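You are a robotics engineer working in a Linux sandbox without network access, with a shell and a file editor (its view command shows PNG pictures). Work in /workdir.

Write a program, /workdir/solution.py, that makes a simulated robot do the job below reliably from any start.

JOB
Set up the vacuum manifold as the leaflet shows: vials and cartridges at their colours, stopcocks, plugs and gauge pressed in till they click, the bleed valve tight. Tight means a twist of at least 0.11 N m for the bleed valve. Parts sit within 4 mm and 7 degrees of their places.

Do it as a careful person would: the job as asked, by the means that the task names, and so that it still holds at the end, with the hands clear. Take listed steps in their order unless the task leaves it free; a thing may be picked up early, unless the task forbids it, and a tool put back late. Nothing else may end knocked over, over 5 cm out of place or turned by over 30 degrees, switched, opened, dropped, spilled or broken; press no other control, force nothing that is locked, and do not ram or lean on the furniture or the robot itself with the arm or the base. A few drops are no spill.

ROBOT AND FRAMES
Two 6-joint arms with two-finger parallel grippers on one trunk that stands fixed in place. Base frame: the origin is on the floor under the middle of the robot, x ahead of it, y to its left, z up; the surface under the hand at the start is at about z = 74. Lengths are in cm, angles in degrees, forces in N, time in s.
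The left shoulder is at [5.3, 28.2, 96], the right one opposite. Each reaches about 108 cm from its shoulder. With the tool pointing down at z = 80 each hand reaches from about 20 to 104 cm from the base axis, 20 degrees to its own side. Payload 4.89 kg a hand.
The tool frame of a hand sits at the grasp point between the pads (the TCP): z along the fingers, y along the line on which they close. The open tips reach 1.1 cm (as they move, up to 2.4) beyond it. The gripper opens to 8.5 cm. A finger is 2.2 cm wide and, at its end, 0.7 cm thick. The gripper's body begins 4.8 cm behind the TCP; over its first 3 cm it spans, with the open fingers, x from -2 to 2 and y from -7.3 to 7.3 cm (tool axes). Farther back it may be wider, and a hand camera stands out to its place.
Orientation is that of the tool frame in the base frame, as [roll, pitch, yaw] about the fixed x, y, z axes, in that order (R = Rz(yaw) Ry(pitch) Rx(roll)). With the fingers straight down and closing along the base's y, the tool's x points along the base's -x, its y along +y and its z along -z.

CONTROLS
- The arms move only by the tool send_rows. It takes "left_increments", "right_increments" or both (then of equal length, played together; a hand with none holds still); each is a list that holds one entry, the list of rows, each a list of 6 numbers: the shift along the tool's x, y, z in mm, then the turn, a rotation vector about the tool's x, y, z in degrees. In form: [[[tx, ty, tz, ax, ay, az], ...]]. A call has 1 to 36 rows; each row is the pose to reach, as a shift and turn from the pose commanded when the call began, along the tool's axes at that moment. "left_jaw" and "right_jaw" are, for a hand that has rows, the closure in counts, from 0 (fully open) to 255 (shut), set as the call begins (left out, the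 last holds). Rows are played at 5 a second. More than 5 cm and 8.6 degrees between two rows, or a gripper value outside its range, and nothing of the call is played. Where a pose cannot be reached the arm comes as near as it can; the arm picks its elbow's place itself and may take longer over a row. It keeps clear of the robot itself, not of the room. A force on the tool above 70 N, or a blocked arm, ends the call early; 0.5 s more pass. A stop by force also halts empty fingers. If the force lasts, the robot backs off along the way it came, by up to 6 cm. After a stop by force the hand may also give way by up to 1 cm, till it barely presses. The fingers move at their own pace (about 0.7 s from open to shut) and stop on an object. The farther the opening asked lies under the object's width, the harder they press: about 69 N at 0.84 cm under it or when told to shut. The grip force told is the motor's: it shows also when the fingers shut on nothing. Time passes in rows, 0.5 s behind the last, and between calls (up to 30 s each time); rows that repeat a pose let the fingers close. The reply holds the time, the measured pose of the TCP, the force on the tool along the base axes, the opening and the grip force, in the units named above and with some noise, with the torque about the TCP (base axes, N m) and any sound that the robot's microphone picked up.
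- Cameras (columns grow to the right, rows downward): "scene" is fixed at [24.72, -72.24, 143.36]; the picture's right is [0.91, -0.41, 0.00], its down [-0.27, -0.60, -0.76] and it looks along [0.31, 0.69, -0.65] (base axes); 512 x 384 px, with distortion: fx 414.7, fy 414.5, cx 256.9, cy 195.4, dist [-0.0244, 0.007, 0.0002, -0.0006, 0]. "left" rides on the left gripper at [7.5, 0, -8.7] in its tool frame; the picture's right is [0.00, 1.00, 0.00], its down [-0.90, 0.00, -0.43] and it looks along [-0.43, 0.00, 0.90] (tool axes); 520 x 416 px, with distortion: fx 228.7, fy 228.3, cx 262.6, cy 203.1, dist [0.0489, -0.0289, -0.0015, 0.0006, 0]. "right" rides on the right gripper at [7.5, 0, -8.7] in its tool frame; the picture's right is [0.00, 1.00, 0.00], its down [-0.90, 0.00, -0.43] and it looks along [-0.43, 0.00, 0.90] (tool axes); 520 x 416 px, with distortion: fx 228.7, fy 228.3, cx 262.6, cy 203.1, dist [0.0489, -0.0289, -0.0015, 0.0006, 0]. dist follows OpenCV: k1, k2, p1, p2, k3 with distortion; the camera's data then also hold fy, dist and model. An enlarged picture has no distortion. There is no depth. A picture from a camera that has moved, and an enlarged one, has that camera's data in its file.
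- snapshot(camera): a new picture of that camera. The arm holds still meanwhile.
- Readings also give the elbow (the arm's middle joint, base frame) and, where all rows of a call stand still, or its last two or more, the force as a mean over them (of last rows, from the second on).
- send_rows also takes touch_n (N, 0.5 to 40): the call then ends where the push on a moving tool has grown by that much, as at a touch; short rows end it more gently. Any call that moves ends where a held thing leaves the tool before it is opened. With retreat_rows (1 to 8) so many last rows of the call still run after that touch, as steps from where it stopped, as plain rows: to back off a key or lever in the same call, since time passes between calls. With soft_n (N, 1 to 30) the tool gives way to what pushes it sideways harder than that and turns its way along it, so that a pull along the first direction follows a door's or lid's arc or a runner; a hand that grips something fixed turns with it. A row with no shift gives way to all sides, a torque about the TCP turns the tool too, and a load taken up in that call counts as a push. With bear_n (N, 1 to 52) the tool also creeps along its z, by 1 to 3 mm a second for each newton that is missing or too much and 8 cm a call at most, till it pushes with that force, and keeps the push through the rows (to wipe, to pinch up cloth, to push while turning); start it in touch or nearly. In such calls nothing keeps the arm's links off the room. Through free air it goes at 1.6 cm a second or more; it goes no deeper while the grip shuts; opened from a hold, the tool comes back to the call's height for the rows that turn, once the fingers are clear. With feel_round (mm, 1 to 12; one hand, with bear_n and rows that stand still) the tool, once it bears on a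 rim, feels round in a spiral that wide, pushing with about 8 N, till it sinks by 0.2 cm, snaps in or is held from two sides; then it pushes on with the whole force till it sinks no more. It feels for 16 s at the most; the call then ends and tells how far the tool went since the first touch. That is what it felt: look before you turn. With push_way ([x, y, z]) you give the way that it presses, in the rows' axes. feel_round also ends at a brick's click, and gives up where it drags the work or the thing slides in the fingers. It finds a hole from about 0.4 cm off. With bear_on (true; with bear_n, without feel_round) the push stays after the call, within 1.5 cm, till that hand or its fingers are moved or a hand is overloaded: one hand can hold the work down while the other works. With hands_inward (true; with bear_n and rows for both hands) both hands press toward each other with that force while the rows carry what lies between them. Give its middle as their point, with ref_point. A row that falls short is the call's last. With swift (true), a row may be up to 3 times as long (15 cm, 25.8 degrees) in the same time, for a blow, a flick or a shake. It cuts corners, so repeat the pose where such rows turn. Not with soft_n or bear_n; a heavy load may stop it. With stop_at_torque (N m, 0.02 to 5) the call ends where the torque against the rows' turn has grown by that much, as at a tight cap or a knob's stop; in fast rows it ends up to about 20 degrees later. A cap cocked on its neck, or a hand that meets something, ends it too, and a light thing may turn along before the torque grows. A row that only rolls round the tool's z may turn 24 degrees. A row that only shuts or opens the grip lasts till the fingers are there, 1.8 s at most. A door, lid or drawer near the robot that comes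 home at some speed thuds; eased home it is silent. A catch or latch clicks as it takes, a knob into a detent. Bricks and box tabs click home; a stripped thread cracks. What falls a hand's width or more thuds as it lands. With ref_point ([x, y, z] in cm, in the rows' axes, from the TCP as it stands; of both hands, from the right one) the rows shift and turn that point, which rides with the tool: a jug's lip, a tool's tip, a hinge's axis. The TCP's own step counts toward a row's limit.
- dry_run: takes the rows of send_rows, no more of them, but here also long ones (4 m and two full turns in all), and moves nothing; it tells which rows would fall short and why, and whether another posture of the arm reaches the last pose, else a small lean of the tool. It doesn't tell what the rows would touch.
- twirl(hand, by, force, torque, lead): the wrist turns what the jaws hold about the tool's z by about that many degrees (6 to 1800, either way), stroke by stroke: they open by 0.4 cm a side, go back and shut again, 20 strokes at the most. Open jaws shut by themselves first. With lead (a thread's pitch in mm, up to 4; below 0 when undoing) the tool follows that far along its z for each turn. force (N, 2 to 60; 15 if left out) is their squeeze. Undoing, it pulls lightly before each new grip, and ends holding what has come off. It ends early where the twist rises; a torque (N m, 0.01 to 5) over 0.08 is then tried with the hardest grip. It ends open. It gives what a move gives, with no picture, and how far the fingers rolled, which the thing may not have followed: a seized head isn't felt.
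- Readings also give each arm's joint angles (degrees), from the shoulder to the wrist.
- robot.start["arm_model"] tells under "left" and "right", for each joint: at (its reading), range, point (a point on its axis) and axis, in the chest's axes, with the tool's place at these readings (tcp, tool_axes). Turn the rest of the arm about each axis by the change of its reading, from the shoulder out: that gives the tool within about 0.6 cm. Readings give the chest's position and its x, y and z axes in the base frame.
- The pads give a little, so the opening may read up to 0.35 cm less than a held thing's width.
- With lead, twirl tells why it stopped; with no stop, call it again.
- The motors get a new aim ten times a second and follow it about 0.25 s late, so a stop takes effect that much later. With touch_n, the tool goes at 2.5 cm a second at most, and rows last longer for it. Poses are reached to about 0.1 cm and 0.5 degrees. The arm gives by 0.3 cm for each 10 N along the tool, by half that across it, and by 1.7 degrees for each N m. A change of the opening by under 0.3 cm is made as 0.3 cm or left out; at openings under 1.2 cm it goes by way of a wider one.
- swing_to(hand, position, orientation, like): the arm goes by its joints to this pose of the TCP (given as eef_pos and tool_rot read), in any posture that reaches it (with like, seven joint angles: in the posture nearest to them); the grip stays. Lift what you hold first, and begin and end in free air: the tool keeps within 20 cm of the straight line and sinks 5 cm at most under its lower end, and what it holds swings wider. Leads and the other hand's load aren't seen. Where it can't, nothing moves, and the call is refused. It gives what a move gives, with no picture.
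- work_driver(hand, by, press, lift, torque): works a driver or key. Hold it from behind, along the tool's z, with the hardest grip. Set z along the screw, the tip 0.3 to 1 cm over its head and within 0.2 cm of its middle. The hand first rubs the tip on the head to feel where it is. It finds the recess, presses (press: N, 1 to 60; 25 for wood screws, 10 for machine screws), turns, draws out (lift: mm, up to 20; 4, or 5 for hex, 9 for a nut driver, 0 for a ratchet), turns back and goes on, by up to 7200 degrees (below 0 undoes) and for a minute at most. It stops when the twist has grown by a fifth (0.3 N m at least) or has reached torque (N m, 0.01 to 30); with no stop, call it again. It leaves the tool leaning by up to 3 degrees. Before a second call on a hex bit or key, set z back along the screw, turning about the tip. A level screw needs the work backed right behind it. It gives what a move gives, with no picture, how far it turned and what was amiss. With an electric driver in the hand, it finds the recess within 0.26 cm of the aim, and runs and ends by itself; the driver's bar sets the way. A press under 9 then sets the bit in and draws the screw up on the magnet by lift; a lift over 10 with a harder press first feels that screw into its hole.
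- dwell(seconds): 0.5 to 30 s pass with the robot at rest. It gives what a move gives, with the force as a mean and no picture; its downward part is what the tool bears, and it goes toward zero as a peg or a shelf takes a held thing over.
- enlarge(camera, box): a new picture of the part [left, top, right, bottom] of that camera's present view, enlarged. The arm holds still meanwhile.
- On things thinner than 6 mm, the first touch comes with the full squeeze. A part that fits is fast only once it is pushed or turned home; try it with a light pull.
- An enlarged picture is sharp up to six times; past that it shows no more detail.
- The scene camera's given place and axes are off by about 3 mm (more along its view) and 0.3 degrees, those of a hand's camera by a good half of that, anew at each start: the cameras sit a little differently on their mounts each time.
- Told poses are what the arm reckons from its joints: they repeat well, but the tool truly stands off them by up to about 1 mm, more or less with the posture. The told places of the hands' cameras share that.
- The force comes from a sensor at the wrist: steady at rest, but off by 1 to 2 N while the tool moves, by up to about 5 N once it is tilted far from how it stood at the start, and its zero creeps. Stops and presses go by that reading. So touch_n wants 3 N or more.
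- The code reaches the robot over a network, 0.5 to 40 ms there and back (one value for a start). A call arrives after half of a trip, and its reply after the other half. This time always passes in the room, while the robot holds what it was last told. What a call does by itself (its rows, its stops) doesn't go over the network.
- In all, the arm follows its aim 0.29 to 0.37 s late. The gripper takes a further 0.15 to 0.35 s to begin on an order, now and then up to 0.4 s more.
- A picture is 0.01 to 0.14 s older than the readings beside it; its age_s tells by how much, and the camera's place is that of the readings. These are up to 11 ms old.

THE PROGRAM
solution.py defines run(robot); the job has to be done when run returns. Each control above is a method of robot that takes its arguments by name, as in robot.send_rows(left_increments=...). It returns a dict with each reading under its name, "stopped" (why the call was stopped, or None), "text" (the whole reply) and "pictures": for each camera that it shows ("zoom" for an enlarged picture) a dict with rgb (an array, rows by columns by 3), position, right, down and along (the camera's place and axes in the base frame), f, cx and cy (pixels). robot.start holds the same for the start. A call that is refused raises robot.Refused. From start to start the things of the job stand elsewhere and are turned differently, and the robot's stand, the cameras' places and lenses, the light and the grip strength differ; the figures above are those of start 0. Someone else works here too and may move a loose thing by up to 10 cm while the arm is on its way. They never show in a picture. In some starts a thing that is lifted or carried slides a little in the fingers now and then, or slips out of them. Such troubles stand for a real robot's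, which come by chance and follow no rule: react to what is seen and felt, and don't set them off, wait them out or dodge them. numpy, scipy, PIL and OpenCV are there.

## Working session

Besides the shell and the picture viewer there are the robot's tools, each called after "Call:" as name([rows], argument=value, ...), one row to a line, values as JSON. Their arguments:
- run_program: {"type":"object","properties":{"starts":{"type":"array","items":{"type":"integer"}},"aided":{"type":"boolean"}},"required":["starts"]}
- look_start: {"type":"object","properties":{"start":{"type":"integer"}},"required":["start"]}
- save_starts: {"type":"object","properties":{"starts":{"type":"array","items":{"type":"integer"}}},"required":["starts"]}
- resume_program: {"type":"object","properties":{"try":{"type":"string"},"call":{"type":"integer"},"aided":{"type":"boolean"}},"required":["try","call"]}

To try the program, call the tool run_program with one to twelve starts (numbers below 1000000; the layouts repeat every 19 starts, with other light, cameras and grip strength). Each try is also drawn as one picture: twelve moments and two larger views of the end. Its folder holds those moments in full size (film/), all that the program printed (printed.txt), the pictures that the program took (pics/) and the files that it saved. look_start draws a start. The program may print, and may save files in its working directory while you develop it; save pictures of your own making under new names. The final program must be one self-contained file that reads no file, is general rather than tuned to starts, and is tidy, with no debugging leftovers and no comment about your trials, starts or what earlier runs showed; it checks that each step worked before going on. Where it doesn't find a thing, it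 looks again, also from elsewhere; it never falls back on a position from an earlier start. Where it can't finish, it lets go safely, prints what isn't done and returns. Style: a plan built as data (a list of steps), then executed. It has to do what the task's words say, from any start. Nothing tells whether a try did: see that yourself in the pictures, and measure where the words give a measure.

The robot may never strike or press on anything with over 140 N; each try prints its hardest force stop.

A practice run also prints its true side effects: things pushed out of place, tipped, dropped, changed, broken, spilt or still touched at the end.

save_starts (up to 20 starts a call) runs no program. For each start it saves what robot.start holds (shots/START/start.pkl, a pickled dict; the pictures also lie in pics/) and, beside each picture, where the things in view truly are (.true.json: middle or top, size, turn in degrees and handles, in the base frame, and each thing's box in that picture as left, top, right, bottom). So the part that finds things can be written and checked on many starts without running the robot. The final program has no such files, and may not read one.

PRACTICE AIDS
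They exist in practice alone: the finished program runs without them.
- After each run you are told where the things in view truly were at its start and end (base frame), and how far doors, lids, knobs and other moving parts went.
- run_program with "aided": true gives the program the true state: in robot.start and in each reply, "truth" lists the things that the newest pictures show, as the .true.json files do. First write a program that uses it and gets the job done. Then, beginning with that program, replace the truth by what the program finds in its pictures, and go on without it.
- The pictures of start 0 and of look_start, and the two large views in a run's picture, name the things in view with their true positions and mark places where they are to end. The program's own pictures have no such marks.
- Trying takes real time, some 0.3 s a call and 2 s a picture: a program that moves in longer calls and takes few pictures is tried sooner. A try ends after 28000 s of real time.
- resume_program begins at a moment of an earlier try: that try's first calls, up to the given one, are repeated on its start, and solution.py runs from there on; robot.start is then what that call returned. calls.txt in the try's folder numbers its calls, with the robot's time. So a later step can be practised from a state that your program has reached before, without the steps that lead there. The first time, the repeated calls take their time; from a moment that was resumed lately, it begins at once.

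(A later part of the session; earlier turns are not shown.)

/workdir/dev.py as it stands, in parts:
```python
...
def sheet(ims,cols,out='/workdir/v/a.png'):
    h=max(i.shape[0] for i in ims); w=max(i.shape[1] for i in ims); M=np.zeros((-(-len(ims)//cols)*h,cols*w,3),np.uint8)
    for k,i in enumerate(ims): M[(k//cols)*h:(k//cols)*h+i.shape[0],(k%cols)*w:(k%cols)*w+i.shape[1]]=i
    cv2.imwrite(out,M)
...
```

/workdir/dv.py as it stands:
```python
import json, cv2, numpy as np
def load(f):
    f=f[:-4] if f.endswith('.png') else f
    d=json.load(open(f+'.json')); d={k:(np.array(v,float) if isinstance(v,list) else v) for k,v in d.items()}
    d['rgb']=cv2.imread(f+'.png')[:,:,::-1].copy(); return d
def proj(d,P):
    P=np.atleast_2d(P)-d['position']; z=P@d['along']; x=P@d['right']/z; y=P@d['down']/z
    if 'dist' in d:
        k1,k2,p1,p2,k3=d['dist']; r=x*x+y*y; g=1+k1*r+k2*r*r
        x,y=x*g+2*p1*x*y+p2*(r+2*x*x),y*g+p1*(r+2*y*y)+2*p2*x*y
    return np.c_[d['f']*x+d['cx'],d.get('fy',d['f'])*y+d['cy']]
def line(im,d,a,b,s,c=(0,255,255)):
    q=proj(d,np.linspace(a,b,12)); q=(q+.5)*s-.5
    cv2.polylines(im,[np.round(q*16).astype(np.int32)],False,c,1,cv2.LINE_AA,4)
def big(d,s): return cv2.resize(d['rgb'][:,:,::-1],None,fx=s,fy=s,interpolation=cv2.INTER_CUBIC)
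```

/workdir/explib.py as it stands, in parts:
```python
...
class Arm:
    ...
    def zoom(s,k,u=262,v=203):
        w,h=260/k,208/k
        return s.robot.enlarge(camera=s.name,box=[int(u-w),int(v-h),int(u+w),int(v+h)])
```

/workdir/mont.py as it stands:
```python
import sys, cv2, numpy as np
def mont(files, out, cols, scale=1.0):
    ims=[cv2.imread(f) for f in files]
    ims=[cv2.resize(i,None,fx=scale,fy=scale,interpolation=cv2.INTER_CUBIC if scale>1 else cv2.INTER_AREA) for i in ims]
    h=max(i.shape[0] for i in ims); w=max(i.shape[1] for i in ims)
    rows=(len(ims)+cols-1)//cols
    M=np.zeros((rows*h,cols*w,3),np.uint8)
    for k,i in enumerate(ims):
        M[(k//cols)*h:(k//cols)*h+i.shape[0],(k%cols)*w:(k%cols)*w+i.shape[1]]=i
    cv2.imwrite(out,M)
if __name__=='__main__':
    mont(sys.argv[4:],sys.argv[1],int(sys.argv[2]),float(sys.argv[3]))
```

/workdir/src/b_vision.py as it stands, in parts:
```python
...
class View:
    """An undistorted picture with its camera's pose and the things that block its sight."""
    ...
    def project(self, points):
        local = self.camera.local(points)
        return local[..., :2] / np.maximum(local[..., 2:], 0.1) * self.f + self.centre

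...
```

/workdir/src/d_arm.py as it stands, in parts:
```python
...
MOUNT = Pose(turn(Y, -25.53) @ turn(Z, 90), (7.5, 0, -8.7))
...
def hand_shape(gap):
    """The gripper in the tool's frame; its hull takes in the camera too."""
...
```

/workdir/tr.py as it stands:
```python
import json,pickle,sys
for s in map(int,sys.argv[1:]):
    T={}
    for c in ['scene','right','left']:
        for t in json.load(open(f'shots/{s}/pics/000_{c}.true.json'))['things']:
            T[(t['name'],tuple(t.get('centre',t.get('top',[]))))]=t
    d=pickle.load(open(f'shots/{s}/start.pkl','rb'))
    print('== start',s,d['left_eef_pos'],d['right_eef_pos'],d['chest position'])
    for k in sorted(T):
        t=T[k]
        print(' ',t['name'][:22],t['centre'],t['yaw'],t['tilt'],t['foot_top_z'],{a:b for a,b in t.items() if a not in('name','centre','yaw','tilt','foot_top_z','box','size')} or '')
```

```bash
cd /workdir && grep -v "^$" runs/010_start0/printed.txt | grep -v '|  / *$' | grep -v "mean force" | cut -c1-200 | tail -32; for i in $(seq 0 18); do python3 tr.py $i | wc -l; done | tr '\n' ' '; python3 tr.py 0
```

```text
   t384 l [60.33 -0.65 87.98] F [-0.1  0.5 -0.3] gap 2.21/0N | 
yellow vial [57.59 35.58 78.22] m0.79
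cost 0.03 open 3.08 2.64
 [12] last yellow vial m0.82 tip shift [-0.02 -0.02 -0.  ] turn [ 0.  0. -0.] err [ 0.01 -0.03  0.02] tilt 0/0
    taken tcp [57.62 35.56 86.96] F [ 0.2  0.7 -0.2] gap 1.80 tip [57.58 35.55 78.57]
 [13] hold yellow vial m0.93 tip shift [-0.    0.02 -0.12] turn [ 0.1 -0.4  0.2] err [0.02 0.   0.13] tilt 1/1
room [np.float64(0.09), np.float64(0.11), np.float64(0.36)] [np.float64(-0.06), np.float64(-0.06), np.float64(0.24)]
   t419 l [60.34  5.68 88.03] F [0.  0.4 0.1] gap 1.80/26N | 
   t425 l [60.3   5.77 83.93] F [0.4 0.1 1.2] gap 1.80/27N | stopped in row 24 (left hand): TOUCH
    touch tcp [60.3   5.77 83.93] F [0.4 0.1 1.2] gap 1.80 tip [60.25  5.77 75.67]
 [14] in yellow vial m0.00 tip shift [0. 0. 0.] turn [0. 0. 0.] err [ 0.01 -0.1  -0.05] tilt 0/0
   t428 l [60.34  5.74 87.9 ] F [ 0.   0.5 -0.5] gap 2.18/0N | 
red vial [56.35 26.87 78.19] m0.72
cost 0.01 open 3.08 2.64
 [15] last red vial m0.80 tip shift [-0.01 -0.02 -0.  ] turn [-0.  0. -0.] err [-0.04  0.05 -0.01] tilt 0/0
    taken tcp [56.39 26.9  86.91] F [ 0.3  0.2 -0.3] gap 1.77 tip [56.31 26.86 78.45]
 [16] hold red vial m0.94 tip shift [ 0.09  0.01 -0.18] turn [ 0.1 -0.3  0.1] err [-0.08 -0.02  0.22] tilt 0/0
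room [np.float64(-0.29), np.float64(0.02), np.float64(0.02)] [np.float64(-0.4), np.float64(-0.23), np.float64(-0.15)]
   t457 l [60.55  8.93 88.12] F [0.3 0.2 0.1] gap 1.77/27N | 
   t463 l [60.47  8.92 83.96] F [-0.2  0.4  0.3] gap 1.77/26N | stopped in row 24 (left hand): TOUCH
    touch tcp [60.47  8.92 83.96] F [-0.2  0.4  0.3] gap 1.77 tip [60.26  8.92 75.68]
 [17] in red vial m0.00 tip shift [0. 0. 0.] turn [0. 0. 0.] err [-0.09  0.   -0.04] tilt 0/0
   t466 l [60.47  8.95 87.97] F [-0.5  0.3 -1.1] gap 2.21/0N | 
lid [46.45 -0.14 76.15] m0.89
cost 0.03 open 3.0 2.6
 [18] last lid m0.87 tip shift [ 0.04 -0.04  0.01] turn [0.1 0.  0. ] err [-0.01 -0.06 -0.06] tilt 0/0
    taken tcp [46.41 -0.17 82.71] F [ 0.2  0.5 -2.3] gap 1.77 tip [46.39 -0.15 78.06]
 [19] hold lid m0.76 tip shift [-0.06 -0.05  0.05] turn [-0.  -0.3 -0. ] err [-0.01  0.   -0.04] tilt 1/1
   t491 l [60.23  2.58 89.22] F [ 0.1  0.1 -1.8] gap 1.77/62N | 
   t494 l [60.22  2.55 87.98] F [ 0.   0.4 -1.8] gap 1.77/62N | stopped in row 12 (left hand): TOUCH
    touch tcp [60.22  2.55 87.98] F [ 0.   0.4 -1.8] gap 1.77 tip [60.23  2.48 83.28]
refit lid [60.23  2.48 83.28] [60.24  2.55 83.3 ] yaw 0.09 m0.83
17 17 17 17 17 17 17 17 17 17 17 17 17 17 17 17 17 17 17 == start 0 [59.89, 25.87, 106.69] [58.01, -23.99, 107.7] [-0.02, -0.01, 95.99]
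  blanking plug [41.4, -17.7, 74.7] -129.0 90 [74.0, 75.4] 
  blanking plug [51.7, -25.7, 74.7] 87.0 90 [74.0, 75.4] 
  blue-banded cartridge [84.8, 21.1, 77.7] -39.0 0 [74.0, 81.3] 
  blue-banded vial [57.0, 31.2, 78.2] -98.0 0 [74.5, 81.9] 
  green-banded cartridge [59.8, 39.3, 74.9] 66.0 88 [73.5, 76.2] 
  green-banded vial [55.7, 22.5, 78.2] -98.0 0 [74.5, 81.9] 
  luer stopcock [48.3, -38.0, 74.6] -12.0 90 [73.7, 75.5] 
  luer stopcock [50.0, -17.7, 74.6] -66.0 90 [73.7, 75.5] 
  luer stopcock [50.6, -34.5, 74.6] 19.0 90 [73.7, 75.5] 
  luer stopcock [62.3, -30.3, 74.6] -152.0 90 [73.7, 75.5] 
  manifold lid [46.4, -0.1, 76.2] -86.0 0 [74.0, 78.3] 
  red-banded cartridge [80.9, 25.8, 77.7] -78.0 0 [74.0, 81.3] 
  red-banded vial [56.4, 26.8, 78.2] -98.0 0 [74.5, 81.9] 
  vial carrier [47.1, 28.4, 78.3] -94.0 0 [74.0, 82.6] 
  yellow-banded cartridg [74.8, 15.8, 77.7] -132.0 0 [74.0, 81.3] 
  yellow-banded vial [57.6, 35.6, 78.2] -98.0 0 [74.5, 81.9] 
```

```bash
cd /workdir && cat t_plan.py dev.py; grep -n "gauge\|snap\|bear\|touch" runs/009_start0/printed.txt | sed -e 's/[a-z]*_mean force: \[[^]]*\]//g' | cut -c1-200 | tail -30; ls runs/003_start0/pics | head -60 | tr '\n' ' '
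```

```text
from dev import *
import pickle
class R: start=pickle.load(open('shots/0/start.pkl','rb'))
arms={s:Arm(R,s) for s in('left','right')}
def desc(arm,p,part):
    if not p: return 'NONE'
    t=part.pose@p.grasp.pose; g=p.goal@p.grasp.pose
    return 'c%.1f sl%.0f tilt%.0f q7 %.0f>%.0f ex%d'%(p.cost,angle(p.grasp.pose.R[:,2],-Z),angle(t.R[:,2],-Z),arm.chain.solve(t)[-1],arm.chain.solve(g)[-1],len(p.exit))
for s in map(int,sys.argv[1:]):
    A=[Thing(n,Pose(r,p)) for n,r,p in pickle.load(open(f'v/all{s}.pkl','rb'))]
    tank=[t for t in A if t.name=='tank'][0].pose; out=[]; t0=time.time()
    steps=[('valve',VALVE_PORT-Z*1.0),('gauge',GAUGE_PORT-Z*1.55),('carrier',Z*PLATE_TOP)]+[(f'{c} vial',[0,y,1.4]) for c,y in zip(COLOURS[::-1],SLOTS)]+[('lid',Z*9.2)]+[('plug',[0,y,11.5-1.0]) for y in END_SLOTS[::-1]]+[('stopcock',[0,y,11.5-1.9]) for y in SLOTS[::-1]]+[(f'{c} cartridge',[0,y,13.1]) for c,y in zip(COLOURS[::-1],SLOTS)]
    loose=[t for t in A if t.name in PARTS]
    for name,at in steps:
        c=[t for t in loose if t.name==name]
        if not c: out.append(name+' missing'); continue
        res=[]
        for part in c:
            arm=arms['left' if part.kind in('vial','cartridge','lid','carrier') else 'right']
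            goals=[(tank@Pose(turn(Z,a),at),0) for a in (range(0,360,15) if name not in LARGE else (0,180))]
            res.append((plan_pick(arm,part,goals,(0,30,-30,40,-40,50,-50),[t for t in A if t is not part]),part))
            if res[-1][0]: break
        p,part=res[-1]
        if not p or p.cost>1.3 or s==0: out.append(name+'(%.0f) '%angle(part.axis,Z)+desc(arm,p,part))
        part.pose=p.goal if p else tank@Pose(None,at); loose.remove(part)
    print(s,'%.0fs'%(time.time()-t0),' | '.join(out),flush=True)
import glob, json, sys, time, os
_src=''.join(open(f).read() for f in sorted(glob.glob('/workdir/src/[a-z]_*.py')))
exec(compile(_src,'/workdir/v/all.py','exec')); open('/workdir/v/all.py','w').write(_src)
from dv import load
np.set_printoptions(precision=2,suppress=True,linewidth=200)
def told(d): return Pose(np.c_[d['right'],d['down'],d['along']],d['position'])
def ortho_R(P):
    u,_,v=np.linalg.svd(P.R); return Pose(u@v,P.p)
def overlay(view,things,s=2,others=False,gamma=1.0):
    im=cv2.resize(view.raw[:,:,::-1],None,fx=s,fy=s,interpolation=cv2.INTER_CUBIC); im=(255*(im/255.)**gamma).astype(np.uint8)
    for t in things:
        _,at,n,pa,_=view.outline(t,[o for o in things if o is not t] if others else ())
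        for a in at: cv2.circle(im,tuple(np.round(((a+.5)*s-.5)*16).astype(int)),10,(255,0,255),-1,cv2.LINE_AA,4)
    return im
def crop(view,things,centre,half,size=300,gamma=1.0):
    c=view.project(centre); h=half*view.scale(centre); s=size/(2*h)
    M=np.array([[s,0,size/2-s*c[0]],[0,s,size/2-s*c[1]]])
    im=cv2.warpAffine(view.raw[:,:,::-1],M,(size,size),flags=cv2.INTER_CUBIC); im=(255*(im/255.)**gamma).astype(np.uint8)
    for t in things:
        _,at,n,pa,_=view.outline(t,[o for o in things if o is not t])
        for a in at: cv2.circle(im,tuple(np.round((M@np.r_[a,1])*16).astype(int)),12,(255,0,255),-1,cv2.LINE_AA,4)
    return im
def sheet(ims,cols,out='/workdir/v/a.png'):
    h=max(i.shape[0] for i in ims); w=max(i.shape[1] for i in ims); M=np.zeros((-(-len(ims)//cols)*h,cols*w,3),np.uint8)
    for k,i in enumerate(ims): M[(k//cols)*h:(k//cols)*h+i.shape[0],(k%cols)*w:(k%cols)*w+i.shape[1]]=i
    cv2.imwrite(out,M)
def truth(s):
    T={}
    for c in ['scene','right','left']:
        for t in json.load(open(f'/workdir/shots/{s}/pics/000_{c}.true.json'))['things']: T[(t['name'],tuple(t['centre']))]=t
    return list(T.values())
5:   gauge rack [ 68.5  -28.6   75.04] tilt 0 m0.87
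25:   gauge [ 71.69 -32.96  76.18] tilt 0 m0.76
34:    touch tcp [ 57.49 -14.17  83.05] F [ 0.2  2.6 -2.7] gap 2.55 tip [ 57.48 -14.09  78.75]
42:gauge [ 71.62 -32.91  76.16] 0.6190436323834064
44: [5] last gauge m0.72 tip shift [-0.08 -0.03  0.  ] turn [-0.  0. -0.] 
46: [6] hold gauge m0.78 tip shift [ 0.17  0.09 -0.14] turn [ 0.2  1.4 -0.9] 
49:    touch tcp [ 63.21 -14.22  83.81] F [-0.7 -1.2 -0.7] gap 4.15 tip [ 63.11 -14.18  78.99]
51:    bear 10 tcp [ 63.14 -14.22  83.46] F [-5.  -1.4  9.2] gap 4.15 tip [ 63.02 -14.17  78.64]
53:    bear 20 tcp [ 63.15 -14.18  83.01] F [-8.  -0.9 19.8] gap 4.15 tip [ 63.03 -14.16  78.19]
54:   t261 r [ 63.12 -14.14  82.53] F [-11.   -2.2  30.3] gap 4.15/68N | None | heard: snap {'heard': 'snap'}
55:    bear 30 tcp [ 63.12 -14.14  82.53] F [-11.   -2.2  30.3] gap 4.15 tip [ 63.01 -14.13  77.71]
57:    bear 45 tcp [ 63.15 -14.09  82.37] F [-14.9  -4.   44. ] gap 4.11 tip [ 63.06 -14.06  77.55]
000_left.json 000_left.png 000_right.json 000_right.png 000_scene.json 000_scene.png 002_right.json 002_right.png 005_right.json 005_right.png 006_zoom.json 006_zoom.png 010_right.json 010_right.png 011_zoom.json 011_zoom.png 015_right.json 015_right.png 016_zoom.json 016_zoom.png 020_right.json 020_right.png 021_zoom.json 021_zoom.png 024_right.json 024_right.png 025_zoom.json 025_zoom.png 029_right.json 029_right.png 030_zoom.json 030_zoom.png 034_right.json 034_right.png 035_zoom.json 035_zoom.png 038_right.json 038_right.png 039_zoom.json 039_zoom.png 043_right.json 043_right.png 044_zoom.json 044_zoom.png 048_right.json 048_right.png 049_zoom.json 049_zoom.png 
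```

```bash
cd /workdir && python3 - <<'E'
import json,glob
for f in sorted(glob.glob('runs/00[2345]_start*/pics/*zoom.json')):
    d=json.load(open(f))
    if d['along'][0]>0.3 and d['along'][2]>-0.75: print(f,[round(v,1) for v in d['position']],[round(v,2) for v in d['along']],round(d['f']))
E
```

```text
runs/002_start3/pics/001_zoom.json [21.6, -66.1, 146.4] [0.38, 0.64, -0.67] 882
runs/002_start3/pics/002_zoom.json [21.6, -66.1, 146.4] [0.38, 0.64, -0.67] 2510
runs/002_start3/pics/003_zoom.json [21.6, -66.1, 146.4] [0.38, 0.64, -0.67] 2195
runs/002_start3/pics/004_zoom.json [21.6, -66.1, 146.4] [0.38, 0.64, -0.67] 1965
runs/002_start3/pics/005_zoom.json [21.6, -66.1, 146.4] [0.38, 0.64, -0.67] 1768
runs/003_start0/pics/016_zoom.json [40.8, -16.0, 90.6] [0.82, -0.0, -0.57] 462
runs/003_start0/pics/025_zoom.json [56.2, -37.1, 88.6] [0.71, 0.41, -0.57] 462
runs/003_start0/pics/039_zoom.json [33.3, -36.0, 86.8] [0.8, -0.0, -0.59] 688
runs/004_start0/pics/011_zoom.json [36.4, -0.1, 91.0] [0.87, 0.0, -0.5] 371
runs/004_start0/pics/026_zoom.json [28.1, -6.9, 83.5] [0.9, -0.0, -0.43] 507
runs/004_start0/pics/041_zoom.json [23.4, 28.6, 100.3] [0.91, -0.0, -0.42] 462
runs/004_start0/pics/051_zoom.json [39.6, 29.1, 95.0] [0.71, -0.0, -0.71] 462
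runs/004_start0/pics/061_zoom.json [66.6, 39.9, 87.0] [0.64, -0.64, -0.43] 918
```

```bash
cd /workdir && python3 mont.py v/a.png 2 1 runs/002_start3/pics/002_zoom.png runs/002_start3/pics/003_zoom.png runs/002_start3/pics/004_zoom.png runs/002_start3/pics/005_zoom.png; python3 -c "
from PIL import Image; print(Image.open('v/a.png').size)"
```

```text
(1024, 768)
```

View /workdir/v/a.png

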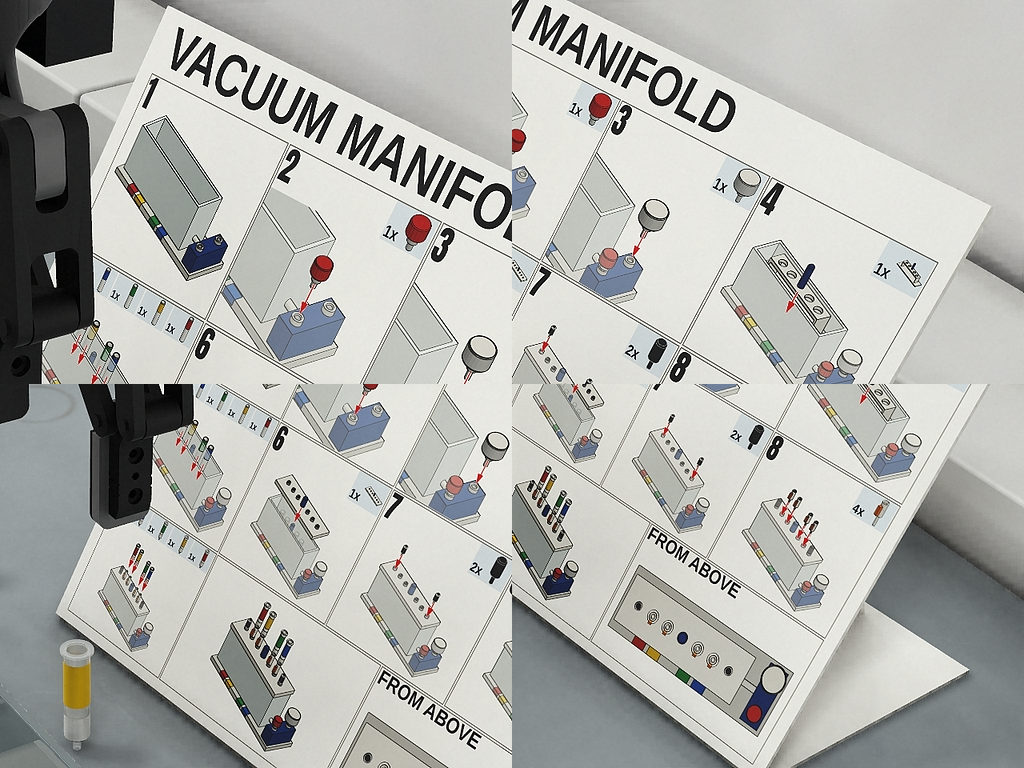

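```bash
cd /workdir && cat > t_fp.py <<'E'
from dev import *
fs=sorted(glob.glob('runs/010_start0/pics/*_zoom.png'))
print(len(fs))
ims=[]
for f in sorted(glob.glob('sv/0/*_zoom.png')+glob.glob('sv/0/pics/*_zoom.png'))[1:3]:
    d=json.load(open(f[:-3]+'json')); im=cv2.imread(f); d['rgb']=im[:,:,::-1].copy()
    v=View(d,MOUNT)
    # rectify on plane x=+0.75 of tool
    k=60; ys=np.arange(3,9.5,1/k)*(1 if len(ims) else -1); zs=np.arange(-6,1.5,1/k)
    Yg,Zg=np.meshgrid(ys,zs); P=np.stack([np.full_like(Yg,0.75),Yg,Zg],2)
    at=v.project(P).astype(np.float32); o=cv2.remap(im,at[...,0],at[...,1],cv2.INTER_LINEAR); o=(255*(o/255.)**.5).astype(np.uint8)
    for b in hand_shape(8.5).boxes:
        if b[1,0]>4: cv2.rectangle(o,(int((b[1,0]-3)*k),int((b[2,0]+6)*k)),(int((b[1,1]-3)*k),int((b[2,1]+6)*k)),(255,0,255),1)
    ims.append(o)
sheet(ims,2)
E
python3 t_fp.py
```

```text
80
```

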